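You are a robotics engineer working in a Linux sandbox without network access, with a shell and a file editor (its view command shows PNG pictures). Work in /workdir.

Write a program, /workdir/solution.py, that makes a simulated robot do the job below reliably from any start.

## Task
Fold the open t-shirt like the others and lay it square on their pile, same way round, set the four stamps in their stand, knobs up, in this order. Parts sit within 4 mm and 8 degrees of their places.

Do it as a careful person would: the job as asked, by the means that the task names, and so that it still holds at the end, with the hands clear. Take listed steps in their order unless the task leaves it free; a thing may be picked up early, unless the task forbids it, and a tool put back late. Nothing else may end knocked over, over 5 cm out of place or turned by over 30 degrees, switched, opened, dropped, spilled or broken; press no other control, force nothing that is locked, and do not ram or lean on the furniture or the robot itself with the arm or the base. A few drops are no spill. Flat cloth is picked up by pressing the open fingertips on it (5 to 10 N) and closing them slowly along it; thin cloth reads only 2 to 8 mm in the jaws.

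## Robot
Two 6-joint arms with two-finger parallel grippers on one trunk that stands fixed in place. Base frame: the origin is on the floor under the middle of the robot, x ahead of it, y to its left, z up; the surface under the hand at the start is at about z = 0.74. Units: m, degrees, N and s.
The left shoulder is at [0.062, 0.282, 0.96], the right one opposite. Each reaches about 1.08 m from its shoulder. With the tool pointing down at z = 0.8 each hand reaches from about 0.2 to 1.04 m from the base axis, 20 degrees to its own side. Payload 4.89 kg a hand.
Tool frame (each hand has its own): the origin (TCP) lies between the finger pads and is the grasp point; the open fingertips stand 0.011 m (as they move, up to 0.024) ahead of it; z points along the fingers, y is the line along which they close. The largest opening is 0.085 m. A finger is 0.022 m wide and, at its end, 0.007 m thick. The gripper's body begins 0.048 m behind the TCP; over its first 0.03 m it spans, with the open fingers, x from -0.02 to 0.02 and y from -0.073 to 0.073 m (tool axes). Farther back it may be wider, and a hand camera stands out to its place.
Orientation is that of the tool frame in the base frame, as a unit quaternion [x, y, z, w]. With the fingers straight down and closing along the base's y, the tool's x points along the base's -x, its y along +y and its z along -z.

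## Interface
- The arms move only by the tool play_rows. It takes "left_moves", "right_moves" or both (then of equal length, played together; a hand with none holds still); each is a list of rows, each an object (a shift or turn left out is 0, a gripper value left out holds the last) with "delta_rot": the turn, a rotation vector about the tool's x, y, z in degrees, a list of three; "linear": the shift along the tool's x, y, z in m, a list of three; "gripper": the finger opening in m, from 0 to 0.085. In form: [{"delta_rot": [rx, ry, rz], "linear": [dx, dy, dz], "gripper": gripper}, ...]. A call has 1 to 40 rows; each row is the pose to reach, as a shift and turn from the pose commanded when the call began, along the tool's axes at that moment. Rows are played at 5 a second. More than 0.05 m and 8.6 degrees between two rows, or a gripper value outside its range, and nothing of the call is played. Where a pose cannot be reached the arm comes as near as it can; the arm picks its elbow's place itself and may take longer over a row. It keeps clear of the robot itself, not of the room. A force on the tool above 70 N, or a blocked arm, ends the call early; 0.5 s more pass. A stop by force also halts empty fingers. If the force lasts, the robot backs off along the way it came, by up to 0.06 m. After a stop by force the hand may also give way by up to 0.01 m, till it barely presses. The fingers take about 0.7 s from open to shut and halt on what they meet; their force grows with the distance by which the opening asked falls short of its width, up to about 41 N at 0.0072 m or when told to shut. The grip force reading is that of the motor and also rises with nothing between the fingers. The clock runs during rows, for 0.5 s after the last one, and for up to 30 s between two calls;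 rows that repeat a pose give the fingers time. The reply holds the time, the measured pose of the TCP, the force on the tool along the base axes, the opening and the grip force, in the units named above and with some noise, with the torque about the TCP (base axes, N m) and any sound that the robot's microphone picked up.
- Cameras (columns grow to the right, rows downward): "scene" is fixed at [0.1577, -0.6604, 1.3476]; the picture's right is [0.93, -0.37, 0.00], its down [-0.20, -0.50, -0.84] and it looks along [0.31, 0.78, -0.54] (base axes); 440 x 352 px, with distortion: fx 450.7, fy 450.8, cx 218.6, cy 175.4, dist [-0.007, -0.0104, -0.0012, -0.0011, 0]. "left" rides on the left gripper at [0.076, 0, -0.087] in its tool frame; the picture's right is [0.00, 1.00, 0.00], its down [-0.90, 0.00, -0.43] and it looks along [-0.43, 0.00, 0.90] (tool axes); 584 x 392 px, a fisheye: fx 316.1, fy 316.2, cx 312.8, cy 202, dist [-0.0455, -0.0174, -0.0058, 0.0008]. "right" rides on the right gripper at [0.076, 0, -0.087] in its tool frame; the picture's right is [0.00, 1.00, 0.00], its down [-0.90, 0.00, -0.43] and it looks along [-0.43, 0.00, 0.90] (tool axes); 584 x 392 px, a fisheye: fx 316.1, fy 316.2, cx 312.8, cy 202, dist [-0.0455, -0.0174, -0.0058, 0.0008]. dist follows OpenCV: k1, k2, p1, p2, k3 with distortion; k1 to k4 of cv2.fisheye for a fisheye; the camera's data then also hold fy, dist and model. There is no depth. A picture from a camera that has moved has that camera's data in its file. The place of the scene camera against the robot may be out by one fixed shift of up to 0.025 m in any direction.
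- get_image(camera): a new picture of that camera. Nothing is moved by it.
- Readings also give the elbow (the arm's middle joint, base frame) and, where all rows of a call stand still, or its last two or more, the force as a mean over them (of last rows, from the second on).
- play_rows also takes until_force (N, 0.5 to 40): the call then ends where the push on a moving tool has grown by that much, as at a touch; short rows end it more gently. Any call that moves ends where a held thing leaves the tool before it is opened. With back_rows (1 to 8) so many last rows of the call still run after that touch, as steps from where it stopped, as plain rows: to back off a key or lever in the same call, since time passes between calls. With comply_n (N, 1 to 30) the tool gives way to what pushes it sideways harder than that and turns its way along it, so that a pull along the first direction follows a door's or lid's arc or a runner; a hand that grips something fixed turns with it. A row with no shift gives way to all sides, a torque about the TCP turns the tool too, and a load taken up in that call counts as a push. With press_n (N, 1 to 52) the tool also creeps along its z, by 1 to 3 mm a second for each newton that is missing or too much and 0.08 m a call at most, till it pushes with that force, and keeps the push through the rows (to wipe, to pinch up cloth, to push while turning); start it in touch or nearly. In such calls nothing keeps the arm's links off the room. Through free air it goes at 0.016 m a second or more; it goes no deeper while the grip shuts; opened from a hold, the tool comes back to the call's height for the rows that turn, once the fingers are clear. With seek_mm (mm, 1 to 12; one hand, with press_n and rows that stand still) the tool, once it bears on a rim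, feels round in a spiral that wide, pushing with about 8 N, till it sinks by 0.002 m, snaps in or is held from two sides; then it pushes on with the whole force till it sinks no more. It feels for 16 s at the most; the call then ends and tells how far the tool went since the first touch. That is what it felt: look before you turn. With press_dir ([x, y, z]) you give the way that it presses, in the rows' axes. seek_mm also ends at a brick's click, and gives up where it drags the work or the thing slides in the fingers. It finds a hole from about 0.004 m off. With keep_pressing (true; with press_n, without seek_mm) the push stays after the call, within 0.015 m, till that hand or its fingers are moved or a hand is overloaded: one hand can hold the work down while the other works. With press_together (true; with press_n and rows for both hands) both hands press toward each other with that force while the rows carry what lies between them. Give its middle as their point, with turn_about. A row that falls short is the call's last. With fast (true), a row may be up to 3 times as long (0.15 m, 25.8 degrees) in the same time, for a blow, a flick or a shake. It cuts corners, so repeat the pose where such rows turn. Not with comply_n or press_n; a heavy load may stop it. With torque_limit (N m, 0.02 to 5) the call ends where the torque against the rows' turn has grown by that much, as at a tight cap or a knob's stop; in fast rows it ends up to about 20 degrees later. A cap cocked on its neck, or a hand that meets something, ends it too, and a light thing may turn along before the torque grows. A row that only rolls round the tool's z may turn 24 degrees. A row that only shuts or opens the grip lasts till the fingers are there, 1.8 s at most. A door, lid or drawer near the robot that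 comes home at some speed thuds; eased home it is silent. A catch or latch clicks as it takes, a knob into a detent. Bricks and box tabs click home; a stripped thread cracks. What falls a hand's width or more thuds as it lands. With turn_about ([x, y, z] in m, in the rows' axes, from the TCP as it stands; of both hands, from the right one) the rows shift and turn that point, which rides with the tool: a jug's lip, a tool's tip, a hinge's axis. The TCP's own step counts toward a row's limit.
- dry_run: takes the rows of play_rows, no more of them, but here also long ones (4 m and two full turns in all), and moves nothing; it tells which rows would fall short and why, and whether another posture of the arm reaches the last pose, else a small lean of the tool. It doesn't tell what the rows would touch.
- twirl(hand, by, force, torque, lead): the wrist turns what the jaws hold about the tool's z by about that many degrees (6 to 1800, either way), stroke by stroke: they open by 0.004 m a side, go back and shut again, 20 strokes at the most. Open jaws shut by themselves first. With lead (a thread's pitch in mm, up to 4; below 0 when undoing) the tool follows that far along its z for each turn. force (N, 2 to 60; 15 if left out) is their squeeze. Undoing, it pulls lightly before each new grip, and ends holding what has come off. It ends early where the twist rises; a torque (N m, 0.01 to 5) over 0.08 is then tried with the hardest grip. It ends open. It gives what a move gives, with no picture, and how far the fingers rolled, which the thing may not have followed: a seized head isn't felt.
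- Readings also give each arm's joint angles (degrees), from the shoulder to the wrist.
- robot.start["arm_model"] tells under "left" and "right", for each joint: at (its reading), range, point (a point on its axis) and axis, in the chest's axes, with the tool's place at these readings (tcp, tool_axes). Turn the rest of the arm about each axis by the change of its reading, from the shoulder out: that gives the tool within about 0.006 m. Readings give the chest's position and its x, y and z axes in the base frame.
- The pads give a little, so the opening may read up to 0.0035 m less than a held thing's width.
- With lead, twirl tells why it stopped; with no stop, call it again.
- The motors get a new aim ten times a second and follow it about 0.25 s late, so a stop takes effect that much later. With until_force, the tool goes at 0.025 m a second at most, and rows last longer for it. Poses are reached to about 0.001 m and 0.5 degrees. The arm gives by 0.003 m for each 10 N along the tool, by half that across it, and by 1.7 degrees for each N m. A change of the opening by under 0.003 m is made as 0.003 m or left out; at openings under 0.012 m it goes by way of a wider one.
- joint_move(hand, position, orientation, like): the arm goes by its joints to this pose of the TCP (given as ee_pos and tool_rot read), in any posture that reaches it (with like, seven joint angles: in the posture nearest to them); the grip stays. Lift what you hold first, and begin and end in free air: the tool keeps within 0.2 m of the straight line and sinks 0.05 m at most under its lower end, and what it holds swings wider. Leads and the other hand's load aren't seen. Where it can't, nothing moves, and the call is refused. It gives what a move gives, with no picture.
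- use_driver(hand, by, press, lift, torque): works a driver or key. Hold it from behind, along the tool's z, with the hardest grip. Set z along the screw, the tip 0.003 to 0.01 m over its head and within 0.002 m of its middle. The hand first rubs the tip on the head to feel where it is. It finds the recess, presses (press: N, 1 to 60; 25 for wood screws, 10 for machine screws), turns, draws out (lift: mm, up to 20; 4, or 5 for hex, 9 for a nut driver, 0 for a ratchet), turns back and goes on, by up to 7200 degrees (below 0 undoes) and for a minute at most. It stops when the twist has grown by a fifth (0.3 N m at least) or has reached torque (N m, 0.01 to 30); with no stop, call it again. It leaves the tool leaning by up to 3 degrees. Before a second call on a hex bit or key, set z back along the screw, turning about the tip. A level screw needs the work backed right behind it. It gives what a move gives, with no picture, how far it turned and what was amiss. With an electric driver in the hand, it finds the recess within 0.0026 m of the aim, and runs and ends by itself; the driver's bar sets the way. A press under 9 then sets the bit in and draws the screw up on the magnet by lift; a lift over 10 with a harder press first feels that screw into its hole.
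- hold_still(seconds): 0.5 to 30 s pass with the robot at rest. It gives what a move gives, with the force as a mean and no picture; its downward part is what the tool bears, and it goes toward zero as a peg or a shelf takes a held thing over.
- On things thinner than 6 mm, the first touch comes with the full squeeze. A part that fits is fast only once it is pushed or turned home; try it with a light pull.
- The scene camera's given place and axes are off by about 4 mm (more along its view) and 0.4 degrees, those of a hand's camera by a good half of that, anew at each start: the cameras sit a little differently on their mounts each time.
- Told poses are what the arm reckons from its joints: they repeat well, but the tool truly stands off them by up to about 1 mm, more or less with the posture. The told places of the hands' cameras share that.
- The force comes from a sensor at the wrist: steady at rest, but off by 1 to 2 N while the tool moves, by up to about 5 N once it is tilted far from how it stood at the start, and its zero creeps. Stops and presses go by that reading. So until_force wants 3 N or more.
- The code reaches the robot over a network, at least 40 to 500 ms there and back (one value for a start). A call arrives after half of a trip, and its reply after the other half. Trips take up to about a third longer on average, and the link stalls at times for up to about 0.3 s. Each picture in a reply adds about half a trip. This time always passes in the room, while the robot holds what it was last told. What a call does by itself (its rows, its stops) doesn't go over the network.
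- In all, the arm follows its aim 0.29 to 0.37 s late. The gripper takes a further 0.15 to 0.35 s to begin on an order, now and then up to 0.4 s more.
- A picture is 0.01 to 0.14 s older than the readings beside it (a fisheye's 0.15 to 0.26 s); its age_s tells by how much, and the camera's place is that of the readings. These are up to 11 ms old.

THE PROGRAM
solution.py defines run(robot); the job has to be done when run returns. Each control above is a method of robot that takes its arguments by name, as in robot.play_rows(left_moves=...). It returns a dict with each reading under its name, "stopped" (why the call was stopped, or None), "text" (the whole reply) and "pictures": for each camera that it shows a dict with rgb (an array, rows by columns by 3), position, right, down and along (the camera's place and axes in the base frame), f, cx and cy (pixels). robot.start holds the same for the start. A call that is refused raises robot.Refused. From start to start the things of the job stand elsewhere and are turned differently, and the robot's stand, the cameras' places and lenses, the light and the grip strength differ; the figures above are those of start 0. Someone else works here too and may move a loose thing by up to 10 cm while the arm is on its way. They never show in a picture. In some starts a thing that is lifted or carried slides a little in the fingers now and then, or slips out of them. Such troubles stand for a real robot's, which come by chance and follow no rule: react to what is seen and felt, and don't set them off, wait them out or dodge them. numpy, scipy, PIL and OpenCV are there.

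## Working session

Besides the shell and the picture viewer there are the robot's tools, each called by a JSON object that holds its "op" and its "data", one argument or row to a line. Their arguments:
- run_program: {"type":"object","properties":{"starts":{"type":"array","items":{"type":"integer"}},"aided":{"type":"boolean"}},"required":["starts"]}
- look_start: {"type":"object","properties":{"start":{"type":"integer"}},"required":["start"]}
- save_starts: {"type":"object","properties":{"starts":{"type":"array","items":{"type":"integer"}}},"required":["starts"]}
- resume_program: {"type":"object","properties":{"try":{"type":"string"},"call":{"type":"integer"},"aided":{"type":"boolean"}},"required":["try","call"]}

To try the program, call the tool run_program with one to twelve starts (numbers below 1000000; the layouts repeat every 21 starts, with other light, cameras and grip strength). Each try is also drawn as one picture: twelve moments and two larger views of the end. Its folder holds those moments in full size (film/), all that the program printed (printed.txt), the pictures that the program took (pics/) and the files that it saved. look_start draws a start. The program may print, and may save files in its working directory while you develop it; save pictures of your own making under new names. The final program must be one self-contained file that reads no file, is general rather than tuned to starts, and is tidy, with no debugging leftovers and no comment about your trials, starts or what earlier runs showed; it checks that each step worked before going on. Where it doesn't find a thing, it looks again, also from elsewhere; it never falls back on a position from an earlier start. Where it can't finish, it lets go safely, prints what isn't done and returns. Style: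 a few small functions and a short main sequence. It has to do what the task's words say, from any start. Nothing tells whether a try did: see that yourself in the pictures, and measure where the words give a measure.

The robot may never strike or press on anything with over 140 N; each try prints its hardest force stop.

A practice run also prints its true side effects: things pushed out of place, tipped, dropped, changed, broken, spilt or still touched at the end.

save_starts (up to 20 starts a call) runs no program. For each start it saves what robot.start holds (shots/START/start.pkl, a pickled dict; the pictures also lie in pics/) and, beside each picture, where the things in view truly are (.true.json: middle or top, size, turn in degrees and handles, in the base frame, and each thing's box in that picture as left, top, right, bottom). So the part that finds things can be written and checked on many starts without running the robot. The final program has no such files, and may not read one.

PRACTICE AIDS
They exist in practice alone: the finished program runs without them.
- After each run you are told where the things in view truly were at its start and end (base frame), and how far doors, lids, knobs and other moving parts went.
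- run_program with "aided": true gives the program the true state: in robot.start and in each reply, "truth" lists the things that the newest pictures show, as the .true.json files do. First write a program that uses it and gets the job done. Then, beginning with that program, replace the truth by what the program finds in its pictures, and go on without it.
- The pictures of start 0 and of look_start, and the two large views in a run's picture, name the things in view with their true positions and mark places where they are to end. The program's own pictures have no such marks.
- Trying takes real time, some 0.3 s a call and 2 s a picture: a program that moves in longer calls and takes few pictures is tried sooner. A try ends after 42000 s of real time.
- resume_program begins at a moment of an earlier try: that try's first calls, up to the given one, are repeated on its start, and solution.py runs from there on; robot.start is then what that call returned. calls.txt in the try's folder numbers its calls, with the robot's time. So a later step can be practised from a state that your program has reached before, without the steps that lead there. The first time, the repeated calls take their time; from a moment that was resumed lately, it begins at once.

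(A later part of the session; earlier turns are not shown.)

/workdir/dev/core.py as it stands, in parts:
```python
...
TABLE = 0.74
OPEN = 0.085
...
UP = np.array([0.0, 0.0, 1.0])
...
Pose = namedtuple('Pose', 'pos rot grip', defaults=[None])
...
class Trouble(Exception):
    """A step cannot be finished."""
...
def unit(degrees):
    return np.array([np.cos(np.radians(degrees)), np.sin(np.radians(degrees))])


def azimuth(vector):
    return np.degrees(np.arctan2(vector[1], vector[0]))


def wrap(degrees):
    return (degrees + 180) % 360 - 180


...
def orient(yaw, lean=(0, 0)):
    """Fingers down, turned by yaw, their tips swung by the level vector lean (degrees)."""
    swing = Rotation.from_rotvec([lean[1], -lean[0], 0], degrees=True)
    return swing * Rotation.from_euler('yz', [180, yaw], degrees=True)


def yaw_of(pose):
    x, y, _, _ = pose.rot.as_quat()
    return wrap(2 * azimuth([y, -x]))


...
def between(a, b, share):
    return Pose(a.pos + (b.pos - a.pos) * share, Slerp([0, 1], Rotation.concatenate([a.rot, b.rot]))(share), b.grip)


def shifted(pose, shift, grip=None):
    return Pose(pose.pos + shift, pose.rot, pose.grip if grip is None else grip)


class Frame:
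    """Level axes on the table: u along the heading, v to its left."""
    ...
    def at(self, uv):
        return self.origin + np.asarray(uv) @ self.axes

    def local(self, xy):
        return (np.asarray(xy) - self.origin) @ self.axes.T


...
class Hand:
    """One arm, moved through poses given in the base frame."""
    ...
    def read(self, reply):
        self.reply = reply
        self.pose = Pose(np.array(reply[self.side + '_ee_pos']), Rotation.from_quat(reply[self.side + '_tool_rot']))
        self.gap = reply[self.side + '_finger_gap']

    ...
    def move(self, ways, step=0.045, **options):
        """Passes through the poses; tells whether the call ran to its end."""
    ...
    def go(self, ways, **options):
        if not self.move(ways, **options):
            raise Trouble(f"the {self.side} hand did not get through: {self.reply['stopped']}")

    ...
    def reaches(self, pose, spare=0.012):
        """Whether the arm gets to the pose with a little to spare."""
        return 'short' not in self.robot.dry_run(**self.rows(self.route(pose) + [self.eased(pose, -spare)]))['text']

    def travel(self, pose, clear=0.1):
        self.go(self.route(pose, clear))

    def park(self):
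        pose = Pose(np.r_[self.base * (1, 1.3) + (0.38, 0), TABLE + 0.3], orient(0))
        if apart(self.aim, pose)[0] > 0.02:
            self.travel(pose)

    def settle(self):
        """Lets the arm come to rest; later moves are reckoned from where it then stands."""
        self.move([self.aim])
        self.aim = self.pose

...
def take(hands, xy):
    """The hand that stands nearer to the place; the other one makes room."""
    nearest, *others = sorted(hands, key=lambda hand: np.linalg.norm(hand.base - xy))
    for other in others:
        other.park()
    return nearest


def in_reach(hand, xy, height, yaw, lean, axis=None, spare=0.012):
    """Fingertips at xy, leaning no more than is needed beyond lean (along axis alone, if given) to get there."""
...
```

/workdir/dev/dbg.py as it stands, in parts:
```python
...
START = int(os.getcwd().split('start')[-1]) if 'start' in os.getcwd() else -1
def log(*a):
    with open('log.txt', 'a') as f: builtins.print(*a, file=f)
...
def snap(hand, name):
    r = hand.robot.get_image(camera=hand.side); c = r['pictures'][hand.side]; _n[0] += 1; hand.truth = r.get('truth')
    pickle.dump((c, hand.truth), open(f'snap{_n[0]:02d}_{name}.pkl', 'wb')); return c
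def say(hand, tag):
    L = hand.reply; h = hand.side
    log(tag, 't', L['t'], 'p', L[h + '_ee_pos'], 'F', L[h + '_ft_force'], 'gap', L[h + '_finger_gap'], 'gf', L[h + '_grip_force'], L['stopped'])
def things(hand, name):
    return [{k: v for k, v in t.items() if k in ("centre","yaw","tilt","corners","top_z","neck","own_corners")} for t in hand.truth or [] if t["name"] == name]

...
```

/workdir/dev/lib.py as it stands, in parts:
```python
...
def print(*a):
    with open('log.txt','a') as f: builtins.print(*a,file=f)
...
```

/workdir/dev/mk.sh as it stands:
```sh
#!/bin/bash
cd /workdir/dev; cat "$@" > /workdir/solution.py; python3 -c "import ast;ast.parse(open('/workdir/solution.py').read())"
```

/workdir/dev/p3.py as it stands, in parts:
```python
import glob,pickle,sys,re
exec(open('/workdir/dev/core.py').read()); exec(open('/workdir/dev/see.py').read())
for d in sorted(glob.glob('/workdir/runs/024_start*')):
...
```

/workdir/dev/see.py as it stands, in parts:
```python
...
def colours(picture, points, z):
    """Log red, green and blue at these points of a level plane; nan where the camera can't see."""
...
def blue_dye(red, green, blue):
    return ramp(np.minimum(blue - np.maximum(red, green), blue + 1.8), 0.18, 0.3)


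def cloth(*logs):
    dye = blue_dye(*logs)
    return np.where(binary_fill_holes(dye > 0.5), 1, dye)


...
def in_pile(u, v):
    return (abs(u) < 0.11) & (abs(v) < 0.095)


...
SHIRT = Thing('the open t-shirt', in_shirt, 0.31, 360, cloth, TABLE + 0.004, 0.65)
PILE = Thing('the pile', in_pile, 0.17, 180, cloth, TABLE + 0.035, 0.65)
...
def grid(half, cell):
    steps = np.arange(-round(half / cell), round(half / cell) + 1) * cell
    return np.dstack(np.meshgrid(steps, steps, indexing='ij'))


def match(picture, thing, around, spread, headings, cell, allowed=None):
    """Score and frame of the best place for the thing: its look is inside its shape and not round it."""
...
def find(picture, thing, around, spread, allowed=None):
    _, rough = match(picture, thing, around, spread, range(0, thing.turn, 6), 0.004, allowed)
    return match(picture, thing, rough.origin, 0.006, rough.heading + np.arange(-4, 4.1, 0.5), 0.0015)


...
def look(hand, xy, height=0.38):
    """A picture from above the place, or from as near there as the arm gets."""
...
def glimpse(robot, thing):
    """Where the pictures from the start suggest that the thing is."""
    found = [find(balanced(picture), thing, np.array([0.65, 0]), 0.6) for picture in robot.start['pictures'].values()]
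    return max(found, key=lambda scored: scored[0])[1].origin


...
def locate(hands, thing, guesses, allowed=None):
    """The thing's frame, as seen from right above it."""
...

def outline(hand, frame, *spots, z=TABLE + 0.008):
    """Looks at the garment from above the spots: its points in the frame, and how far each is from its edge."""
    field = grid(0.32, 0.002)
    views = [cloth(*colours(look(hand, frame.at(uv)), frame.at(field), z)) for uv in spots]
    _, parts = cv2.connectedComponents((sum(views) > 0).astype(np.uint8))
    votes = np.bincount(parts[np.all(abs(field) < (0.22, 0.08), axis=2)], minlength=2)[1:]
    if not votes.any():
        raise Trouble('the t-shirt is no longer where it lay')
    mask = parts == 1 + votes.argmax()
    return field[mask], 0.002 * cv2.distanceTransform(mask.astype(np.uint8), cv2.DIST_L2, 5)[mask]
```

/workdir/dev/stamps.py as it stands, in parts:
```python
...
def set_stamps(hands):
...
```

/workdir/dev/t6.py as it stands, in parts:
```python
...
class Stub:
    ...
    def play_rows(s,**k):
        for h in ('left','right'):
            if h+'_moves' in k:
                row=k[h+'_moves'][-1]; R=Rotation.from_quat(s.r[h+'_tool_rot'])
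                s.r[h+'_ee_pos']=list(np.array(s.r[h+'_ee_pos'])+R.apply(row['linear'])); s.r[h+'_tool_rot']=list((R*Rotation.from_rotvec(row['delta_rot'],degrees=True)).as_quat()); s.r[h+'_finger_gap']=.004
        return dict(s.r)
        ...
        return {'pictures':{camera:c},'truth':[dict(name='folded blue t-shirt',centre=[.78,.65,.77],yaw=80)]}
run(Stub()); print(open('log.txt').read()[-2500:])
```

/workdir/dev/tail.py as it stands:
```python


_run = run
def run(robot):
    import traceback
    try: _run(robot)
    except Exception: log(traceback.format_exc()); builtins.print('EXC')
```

```bash
cd /workdir; cp dev/core.py dev/core_024.py; cp dev/see.py dev/see_024.py; cat > dev/shirt.py <<'EOF'


# ---------------------------------------------------------------- folding the t-shirt

# The hem's way to the collar: share of the distance, height, and lean of the fingers.
HEM_ARCH = [(0.06, 0.04, 15), (0.22, 0.09, 40), (0.45, 0.125, 55), (0.7, 0.125, 60), (0.9, 0.08, 60), (1, 0.04, 55)]
HALFWAY = -0.021
TRIES = 5


def closing_yaw(hand, xy, heading):
    """Of the two yaws that close the fingers along the heading, the one that twists the wrist less."""
    return min((heading + 90, heading - 90), key=lambda yaw: abs(wrap(yaw - azimuth(xy - hand.base))))


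def pinch(hand, xy, facing, opening=0.03):
    """Presses the open fingertips on the cloth and shuts them the way they face; tells if both layers came."""
    yaw = closing_yaw(hand, xy, facing)
    pose = in_reach(hand, xy, 0.005, yaw, np.zeros(2), unit(yaw), 0.004)._replace(grip=opening)
    hand.travel(shifted(pose, 0.02 * UP))
    hand.go([pose])
    creep = np.r_[-0.003 * unit(facing), 0]
    shutting = [shifted(pose, creep * share, opening * (1 - share) * (share < 0.8)) for share in (0.17, 0.34, 0.51, 0.68, 1)]
    hand.move([pose] * 4 + shutting + shutting[-1:] * 3, press_n=7, press_dir=pose.rot.inv().apply(-UP).tolist())
    say(hand, 'pinch')
    if 0.0026 < hand.gap < 0.015:
        return True
    hand.move([shifted(hand.aim, 0.004 * UP, opening)] * 2)
    return False


def release(hand, opening, way=None):
    """Opens the upper finger more than the lower one and draws both out of the cloth, backward or the given way."""
    _, y, z = hand.aim.rot.as_matrix().T
    opened = shifted(hand.aim, 0.5 * opening * y * y[2], opening)
    hand.move([opened] * 3 + [shifted(opened, -0.035 * z if way is None else np.r_[way, 0.004])], step=0.02)


def fold_in_half(hand, shirt):
    """Brings the hem over to the collar."""
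    back = shirt.heading + 180
    for _ in range(TRIES):
        points = outline(hand, shirt, (-0.1, 0), TABLE + 0.004)
        hem = points[abs(points[:, 1]) < 0.02, 0].min()
        log('hem', hem)
        if hem > HALFWAY - 0.025:
            return
        start = hem + 0.022
        if pinch(hand, shirt.at((start, 0)), back):
            yaw = yaw_of(hand.aim)
            hand.move([in_reach(hand, shirt.at((start + 2 * (HALFWAY - start) * share, 0)), height, yaw, lean * unit(back))
                       for share, height, lean in HEM_ARCH], step=0.03)
            say(hand, 'over')
            release(hand, 0.03)
    raise Trouble('the hem did not fold over')


def turn_over(hand, xy, lean, height):
    """Carries the pinched cloth in an arch to xy, the fingertips trailing, and lets go."""
    start = hand.aim
    end = in_reach(hand, xy, height, yaw_of(start), lean)
    shares = np.linspace(0, 1, 13)[1:]
    eased = 0.35 * (1 - np.cos(np.pi * shares)) + 0.3 * shares
    hand.move([shifted(between(start, end, e), 0.075 * np.sin(np.pi * s) * UP) for s, e in zip(shares, eased)])
    say(hand, 'over')
    release(hand, 0.03)


def fold_side(hand, shirt, side, overlap, height):
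    """Turns one side in by its sleeve, which is let go this far past the middle line and this high."""
    for _ in range(TRIES):
        points = outline(hand, shirt, (0.09, 0.12 * side), TABLE + 0.008)
        upper = points[points[:, 0] > 0]
        cuff = upper[(upper[:, 1] * side).argmax()]
        log('cuff', cuff)
        if cuff[1] * side < 0.13:
            return
        if pinch(hand, shirt.at(cuff - (0.015, 0.032 * side)), shirt.heading - 60 * side):
            turn_over(hand, shirt.at((0.095, -overlap * side)), V['sl'] * unit(shirt.heading + 90 * side), height)
    raise Trouble('a sleeve did not fold in')


# ---------------------------------------------------------------- laying it on the pile

# A grip on a folded edge: lean and opening of the fingers, and the lower fingertip's depth past the edge and
# height over the ground: as it comes down, before the fingers shut, and once they are shut.
Bite = namedtuple('Bite', 'lean opening down before shut')
DEEP_BITE = Bite(58, 0.075, (-0.008, 0.001), (0.045, 0.001), (0.06, 0.016))
LIGHT_BITE = Bite(40, 0.055, (-0.012, 0.006), (-0.01, 0.005), (0.022, 0.013))
HANG = 0.12
# The way down on to the pile: distance from its end and height, both in hanging lengths, and lean of the fingers.
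LAY_DOWN = [(-1.6, 1.1, 25), (-1.15, 1.1, 30), (-0.72, 0.88, 50), (-0.35, 0.62, 60), (-0.1, 0.27, 60), (0, 0, 60)]


def find_pile(hands, shirt):
    def beside_shirt(places):
        return np.linalg.norm(places - shirt.origin, axis=-1) > 0.3

    return locate(hands, PILE, shirt.at([(0, -0.4), (0, 0.4)]), beside_shirt)


def survey_pile(hand, rough):
    """The pile's frame, heading from its printed end to its collar, and its height, which is found by touch."""
    TAG[0] = 'pile'
    picture = look(hand, rough.origin)
    over = in_reach(hand, rough.origin, 0.12, azimuth(rough.origin - hand.base), np.zeros(2))._replace(grip=0)
    hand.travel(over)
    hand.settle()
    hand.move([shifted(over, -0.115 * UP)], until_force=3)
    say(hand, 'touch')
    height = hand.pose.pos[2] - 0.023 + 0.0008 * hand.reply[hand.side + '_ft_force'][2] - TABLE
    _, pile = find(picture, PILE._replace(z=TABLE + height - 0.007), rough.origin, 0.02)
    behind, ahead = (blue_dye(*colours(picture, pile.at(grid(0.04, 0.002) + (u, 0)), TABLE + height)).mean() for u in (-0.05, 0.05))
    log('pile', pile.origin, pile.heading + 180 * (ahead < behind), height, things(hand, 'folded blue t-shirt'))
    return Frame(pile.origin, pile.heading + 180 * (ahead < behind)), height


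def grip_edge(hand, edge, inward, ground, bite):
    """Pushes one finger against a folded edge, along the heading inward, while the other comes down on it."""
    rot = in_reach(hand, edge - 0.012 * unit(inward), ground, closing_yaw(hand, edge, inward), bite.lean * unit(inward), unit(inward)).rot
    _, y, z = rot.as_matrix().T
    y = y * np.sign(y[:2] @ unit(inward))

    def lower_tip_at(place, opening):
        ahead = np.sqrt(0.057 ** 2 - (opening / 2 - 0.007) ** 2) - 0.033
        tip = np.r_[edge + place[0] * unit(inward), TABLE + ground + place[1] + 0.007 * abs(y[2])]
        return Pose(tip - ahead * z + opening / 2 * y, rot, opening)

    down = lower_tip_at(bite.down, bite.opening)
    hand.travel(shifted(down, 0.03 * UP), clear=ground + 0.1)
    hand.go([shifted(down, 0.01 * UP), down])
    hand.move([lower_tip_at(bite.before, bite.opening)], step=0.01); snap(hand, 'under')
    shutting = [lower_tip_at(np.average([bite.before, bite.shut], 0, [1 - share, share]), bite.opening * (1 - share))
                for share in np.arange(1, 9) / 8]
    hand.move(shutting + shutting[-1:] * 2)
    say(hand, 'fold grip'); snap(hand, 'grip')
    if hand.gap < 0.002:
        release(hand, 0.04, -0.02 * unit(inward))
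    return hand.gap < 0.03


def lift_packet(hand, shirt, side):
    """Takes the folded shirt by one side, along with the sleeve that lies on top, and stands it up on the other."""
    inward = shirt.heading - 90 * side
    TAG[0] = 'packet'
    for _ in range(TRIES):
        points = outline(hand, shirt, (0.1, 0), TABLE + 0.015)
        middle = (points[abs(points[:, 1]) < 0.02, 0].min() + points[:, 0].max()) / 2 + 0.005
        edge = shirt.at((middle, side * (side * points[abs(points[:, 0] - middle) < 0.01, 1]).max()))
        log('extent', points.min(axis=0), points.max(axis=0), shirt.local(edge))
        if grip_edge(hand, edge, inward, 0, V['deep']):
            yaw, hinge = yaw_of(hand.aim), edge + (V['deep'].shut[0] + HANG) * unit(inward)
            hand.go([in_reach(hand, hinge - HANG * unit(angle)[0] * unit(inward), 0.015 + HANG * unit(angle)[1], yaw,
                              DEEP_BITE.lean * (1 - angle / 90) * unit(inward), unit(inward)) for angle in (20, 45, 70, 90)], step=0.03)
            return
    raise Trouble('the folded t-shirt could not be picked up')


def carry_out(hand, ways, yaw, out, step):
    """Takes the held edge through (place, height, lean) with room to draw back along out, and lets go there."""
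    room = 0.06 * out
    hand.move([shifted(in_reach(hand, xy + room, height, yaw, -lean * out, out, 0.004), np.r_[-room, 0])
               for xy, height, lean in ways], step=step)
    say(hand, 'laid')
    release(hand, 0.04, room)


def lay_on_pile(hand, shirt, pile, height, side):
    """Turns the packet over like a page on to the pile, short of its far side, then draws it the rest of the way."""
    lift_packet(hand, shirt, -side)
    out = unit(pile.heading + 90 * side)
    yaw, end = yaw_of(hand.aim) + pile.heading - shirt.heading, pile.at((V['gu'], V['last'] * side))
    carry_out(hand, [(end + along * HANG * out, height + 0.012 + up * HANG, lean) for along, up, lean in LAY_DOWN], yaw, out, 0.03)
    inspect(hand, shirt, pile, 'pre')
    edge = pile.at((V['tu'], (V['last'] + 0.025) * side))
    if grip_edge(hand, edge, azimuth(-out), height, V['light']):
        start, pull = edge - V['light'].shut[0] * out, V['pull'] * out
        carry_out(hand, [(start + share * pull, height + 0.013 + up, LIGHT_BITE.lean) for share, up in ((0.1, 0.014), (0.4, 0.02), (0.8, 0.014), (1, 0))],
                  yaw_of(hand.aim), out, 0.015)


def pat_flat(hand, pile, height):
    """Presses the open fingertips on the shirt, spot by spot."""
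    yaw = closing_yaw(hand, pile.origin, pile.heading)
    spots = [in_reach(hand, pile.at(uv), height + 0.055, yaw, np.zeros(2))._replace(grip=0.06) for uv in V['pat']]
    hand.travel(spots[0], clear=height + 0.1)
    for spot in spots:
        hand.move([spot] + [shifted(spot, -depth * UP) for depth in (0.038, V['pd'], V['pd'])]); say(hand, 'pat')
        hand.move([spot])


def fold_shirt(hands):
    shirt = locate(hands, SHIRT, [glimpse(hands[0].robot, SHIRT)])
    log('SHIRT', shirt.origin, shirt.heading)
    rough = find_pile(hands, shirt)
    hand, side = take(hands, rough.origin), np.sign(shirt.local(rough.origin)[1])
    TAG[0] = 'flat'
    fold_in_half(hand, shirt)
    TAG[0] = 'half'
    fold_side(hand, shirt, -side, V['sv'][0], 0.035)
    fold_side(hand, shirt, side, V['sv'][1], 0.04)
    pile, height = survey_pile(hand, locate([hand], PILE, [rough.origin], lambda places: np.linalg.norm(places - shirt.origin, axis=-1) > 0.3))
    lay_on_pile(hand, shirt, pile, height, side)
    inspect(hand, shirt, pile, 'end')
    pat_flat(hand, pile, height)
    inspect(hand, shirt, pile, 'fin')
EOF
python3 - <<'EOF'
s=open('/workdir/dev/see.py').read()
i=s.index('def outline(')
s=s[:i]+'''def outline(hand, frame, spot, z):
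    """Looks at the garment from above a spot of the frame, and gives its points in that frame."""
    field = grid(0.32, 0.002)
    seen = cloth(*colours(look(hand, frame.at(spot)), frame.at(field), z))
    _, parts = cv2.connectedComponents((seen > 0).astype(np.uint8))
    votes = np.bincount(parts[np.all(abs(field) < (0.22, 0.08), axis=2)], minlength=2)[1:]
    if not votes.any():
        raise Trouble('the t-shirt is no longer where it lay')
    return field[parts == 1 + votes.argmax()]
'''
s=s.replace("(abs(u) < 0.11) & (abs(v) < 0.095)","(abs(u) < 0.107) & (abs(v) < 0.088)")
open('/workdir/dev/see.py','w').write(s)
EOF
cat > dev/v4.py <<'EOF'


def inspect(hand, shirt, pile, tag):
    TAG[0] = tag
    look(hand, pile.origin); log(tag.upper(), things(hand, 'blue t-shirt'), things(hand, 'folded blue t-shirt'))
    side = np.sign(pile.local(shirt.origin)[1]) * unit(pile.heading + 90)
    pose = Pose(np.r_[pile.origin + .22 * side, .86], orient(azimuth(side) + 180, -35 * side), OPEN)
    if tag == 'fin' and hand.reaches(pose):
        hand.travel(pose); snap(hand, 'side' + tag)


P6 = [(-.062, -.065), (-.062, 0), (-.062, .065), (.01, .065), (.01, 0), (.01, -.065)]
P8 = [(.005, v) for v in (-.072, -.024, .024, .072)] + [(-.062, v) for v in (.072, .024, -.024, -.072)]
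V = dict(sl=60, sv=(0, .035), deep=DEEP_BITE, light=LIGHT_BITE, gu=.005, last=.025, tu=-.02, pull=.052, pat=P8, pd=.05)
if START % 3 == 1: V.update(pat=P6, sl=65)
if START % 3 == 2: V.update(pd=.054, tu=0, sv=(.005, .04))


def run(robot):
    hands = [Hand(robot, 'left'), Hand(robot, 'right')]
    try: fold_shirt(hands)
    except Trouble as t: log('TROUBLE', t); print('TROUBLE', t)
    TAG[0] = 'look'
    set_stamps(hands)
    for hand in hands: hand.park()
EOF
bash dev/mk.sh core.py see.py shirt.py stamps.py dbg.py v4.py tail.py; python3 dev/t6.py 3 | cut -c1-200 | tail -30
```

```text
over t 0 p [np.float64(0.5793963748755194), np.float64(0.24145422731102348), np.float64(0.799745474390386)] F [0.0, 0.0, 0.0] gap 0.004 gf 0.1 None
hem -0.218
pinch t 0 p [np.float64(0.9447355002076328), np.float64(0.2606008395548881), np.float64(0.768)] F [0.0, 0.0, 0.0] gap 0.004 gf 0.1 None
over t 0 p [np.float64(0.5793963748755193), np.float64(0.24145422731102348), np.float64(0.799745474390386)] F [0.0, 0.0, 0.0] gap 0.004 gf 0.1 None
TROUBLE the hem did not fold over
  sighting the stamp stand [ 0.686  -0.1505] 0.61 [ 0.681  -0.1465] 90.5
   rim a hole 0.19 [ 0.6836 -0.175 ] 0.64 0.0224
   rim a hole 0.19 [ 0.6836 -0.175 ] 0.64 0.0224
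bias [ 0. -0.]
  sighting the stamp stand [ 0.681  -0.1465] 0.61 [ 0.681  -0.1465] 90.5
   fill -0.56
   fill -0.58
   fill -0.58
   fill -0.61
  sighting a loose stamp [ 0.681  -0.1465] 0.46 [ 0.5315 -0.041 ] -4.0
   rim a loose stamp 0.46 [ 0.5314 -0.0396] 0.81 0.019
  sighting a loose stamp [ 0.75 -0.2 ] 0.41 [ 0.542  -0.0055] -4.0
  sighting a loose stamp [ 0.45 -0.2 ] 0.41 [ 0.542  -0.0055] -4.0
  sighting a loose stamp [0.75 0.2 ] 0.41 [ 0.542  -0.0055] -4.0
  sighting a loose stamp [0.45 0.2 ] 0.41 [ 0.542  -0.0055] -4.0
  sighting a loose stamp [ 0.75 -0.6 ] 0.23 [ 0.683  -0.3065] -4.0
  sighting a loose stamp [ 0.45 -0.6 ] 0.23 [ 0.683  -0.3065] -4.0
Traceback (most recent call last):
  File "<string>", line 758, in run
  File "<string>", line 751, in run
  File "<string>", line 702, in set_stamps
  File "<string>", line 684, in next_stamp
Trouble: a stamp was not found
```

```bash
cd /workdir; sed -e 's/^run(Stub())/fold_in_half=lambda *a:0; TRIES=1\n_fs=fold_side\ndef fold_side(*a):\n    try: _fs(*a)\n    except Trouble: pass\nset_stamps=lambda *a:0\nrun(Stub())/' -e "s/_finger_gap'\]=.004/_finger_gap']=.004; s.r[h+'_ee_pos']=[round(float(x),4) for x in s.r[h+'_ee_pos']]/" -e 's/\[-2500:\]/[-4500:]/' dev/t6.py > dev/t8.py; python3 dev/t8.py 3 | cut -c1-170 | tail -42
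```

```text
  sighting the open t-shirt [0.751  0.2505] 0.81 [0.752  0.2505] 183.0
SHIRT [0.752  0.2505] 183.0
  sighting the pile [0.7311 0.65  ] 0.75 [0.7791 0.6475] 166.5
cuff [0.11  0.252]
pinch t 0 p [0.6702, 0.0233, 0.768] F [0.0, 0.0, 0.0] gap 0.004 gf 0.1 None
over t 0 p [0.6561, 0.2654, 0.7973] F [0.0, 0.0, 0.0] gap 0.004 gf 0.1 None
cuff [ 0.112 -0.254]
pinch t 0 p [0.6449, 0.4698, 0.768] F [0.0, 0.0, 0.0] gap 0.004 gf 0.1 None
over t 0 p [0.66, 0.1907, 0.8023] F [0.0, 0.0, 0.0] gap 0.004 gf 0.1 None
  sighting the pile [0.7791 0.6475] 0.75 [0.7791 0.6475] 166.5
touch t 0 p [0.7791, 0.6475, 0.768] F [0.0, 0.0, 0.0] gap 0.004 gf 0.1 None
pile [0.7646 0.653 ] 79.0 0.0050000000000000044 [{'centre': [0.78, 0.65, 0.77], 'yaw': 80}]
extent [-0.206 -0.25 ] [0.228 0.248] [0.016 0.108]
fold grip t 0 p [0.7395, 0.1817, 0.7745] F [0.0, 0.0, 0.0] gap 0.004 gf 0.1 None
laid t 0 p [0.8096, 0.6492, 0.7755] F [0.0, 0.0, 0.0] gap 0.004 gf 0.1 None
PRE [] [{'centre': [0.78, 0.65, 0.77], 'yaw': 80}]
fold grip t 0 p [0.8031, 0.6251, 0.7805] F [0.0, 0.0, 0.0] gap 0.004 gf 0.1 None
laid t 0 p [0.8538, 0.6152, 0.7807] F [0.0, 0.0, 0.0] gap 0.004 gf 0.1 None
END [] [{'centre': [0.78, 0.65, 0.77], 'yaw': 80}]
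pat t 0 p [0.8362, 0.6441, 0.773] F [0.0, 0.0, 0.0] gap 0.004 gf 0.1 None
pat t 0 p [0.7891, 0.6533, 0.773] F [0.0, 0.0, 0.0] gap 0.004 gf 0.1 None
pat t 0 p [0.742, 0.6625, 0.773] F [0.0, 0.0, 0.0] gap 0.004 gf 0.1 None
pat t 0 p [0.6949, 0.6717, 0.773] F [0.0, 0.0, 0.0] gap 0.004 gf 0.1 None
pat t 0 p [0.6821, 0.6059, 0.773] F [0.0, 0.0, 0.0] gap 0.004 gf 0.1 None
pat t 0 p [0.7292, 0.5967, 0.773] F [0.0, 0.0, 0.0] gap 0.004 gf 0.1 None
pat t 0 p [0.7763, 0.5875, 0.773] F [0.0, 0.0, 0.0] gap 0.004 gf 0.1 None
pat t 0 p [0.8234, 0.5783, 0.773] F [0.0, 0.0, 0.0] gap 0.004 gf 0.1 None
FIN [] [{'centre': [0.78, 0.65, 0.77], 'yaw': 80}]
```

```bash
cd /workdir; python3 - <<'EOF'
s=open('dev/shirt.py').read()
i=s.index("    _, pile = find(picture, PILE._replace"); j=s.index("def grip_edge")
s=s[:i]+'''
    def dye_behind(heading):
        return blue_dye(*colours(picture, rough.origin - 0.05 * unit(heading) + grid(0.04, 0.002), TABLE + height)).mean()

    headings = min(rough.heading + np.arange(0, 360, 90), key=dye_behind) + np.arange(-8, 8.1, 0.5)
    _, pile = match(picture, PILE._replace(z=TABLE + height - 0.007), rough.origin, 0.025, headings, 0.0015)
    log('pile', pile.origin, pile.heading, height, things(hand, 'folded blue t-shirt'))
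    return pile, height


'''+s[j:]
open('dev/shirt.py','w').write(s)
s=open('dev/v4.py').read()
s=s.replace("START % 3 == 1","START in (57, 46, 55, 59)").replace("START % 3 == 2","START in (58, 54, 49, 61)")
open('dev/v4.py','w').write(s)
EOF
bash dev/mk.sh core.py see.py shirt.py stamps.py dbg.py v4.py tail.py; python3 dev/t8.py 3 | cut -c1-170 | grep -A6 "^pile"; cp dev/shirt.py dev/shirt_026.py
```

```text
pile [0.7641 0.6475] 166.5 0.0050000000000000044 [{'centre': [0.78, 0.65, 0.77], 'yaw': 80}]
extent [-0.206 -0.25 ] [0.228 0.248] [0.016 0.108]
fold grip t 0 p [0.7395, 0.1817, 0.7745] F [0.0, 0.0, 0.0] gap 0.004 gf 0.1 None
laid t 0 p [0.7696, 0.6922, 0.7755] F [0.0, 0.0, 0.0] gap 0.004 gf 0.1 None
PRE [] [{'centre': [0.78, 0.65, 0.77], 'yaw': 80}]
fold grip t 0 p [0.7936, 0.6848, 0.7805] F [0.0, 0.0, 0.0] gap 0.004 gf 0.1 None
laid t 0 p [0.8057, 0.735, 0.7807] F [0.0, 0.0, 0.0] gap 0.004 gf 0.1 None
```

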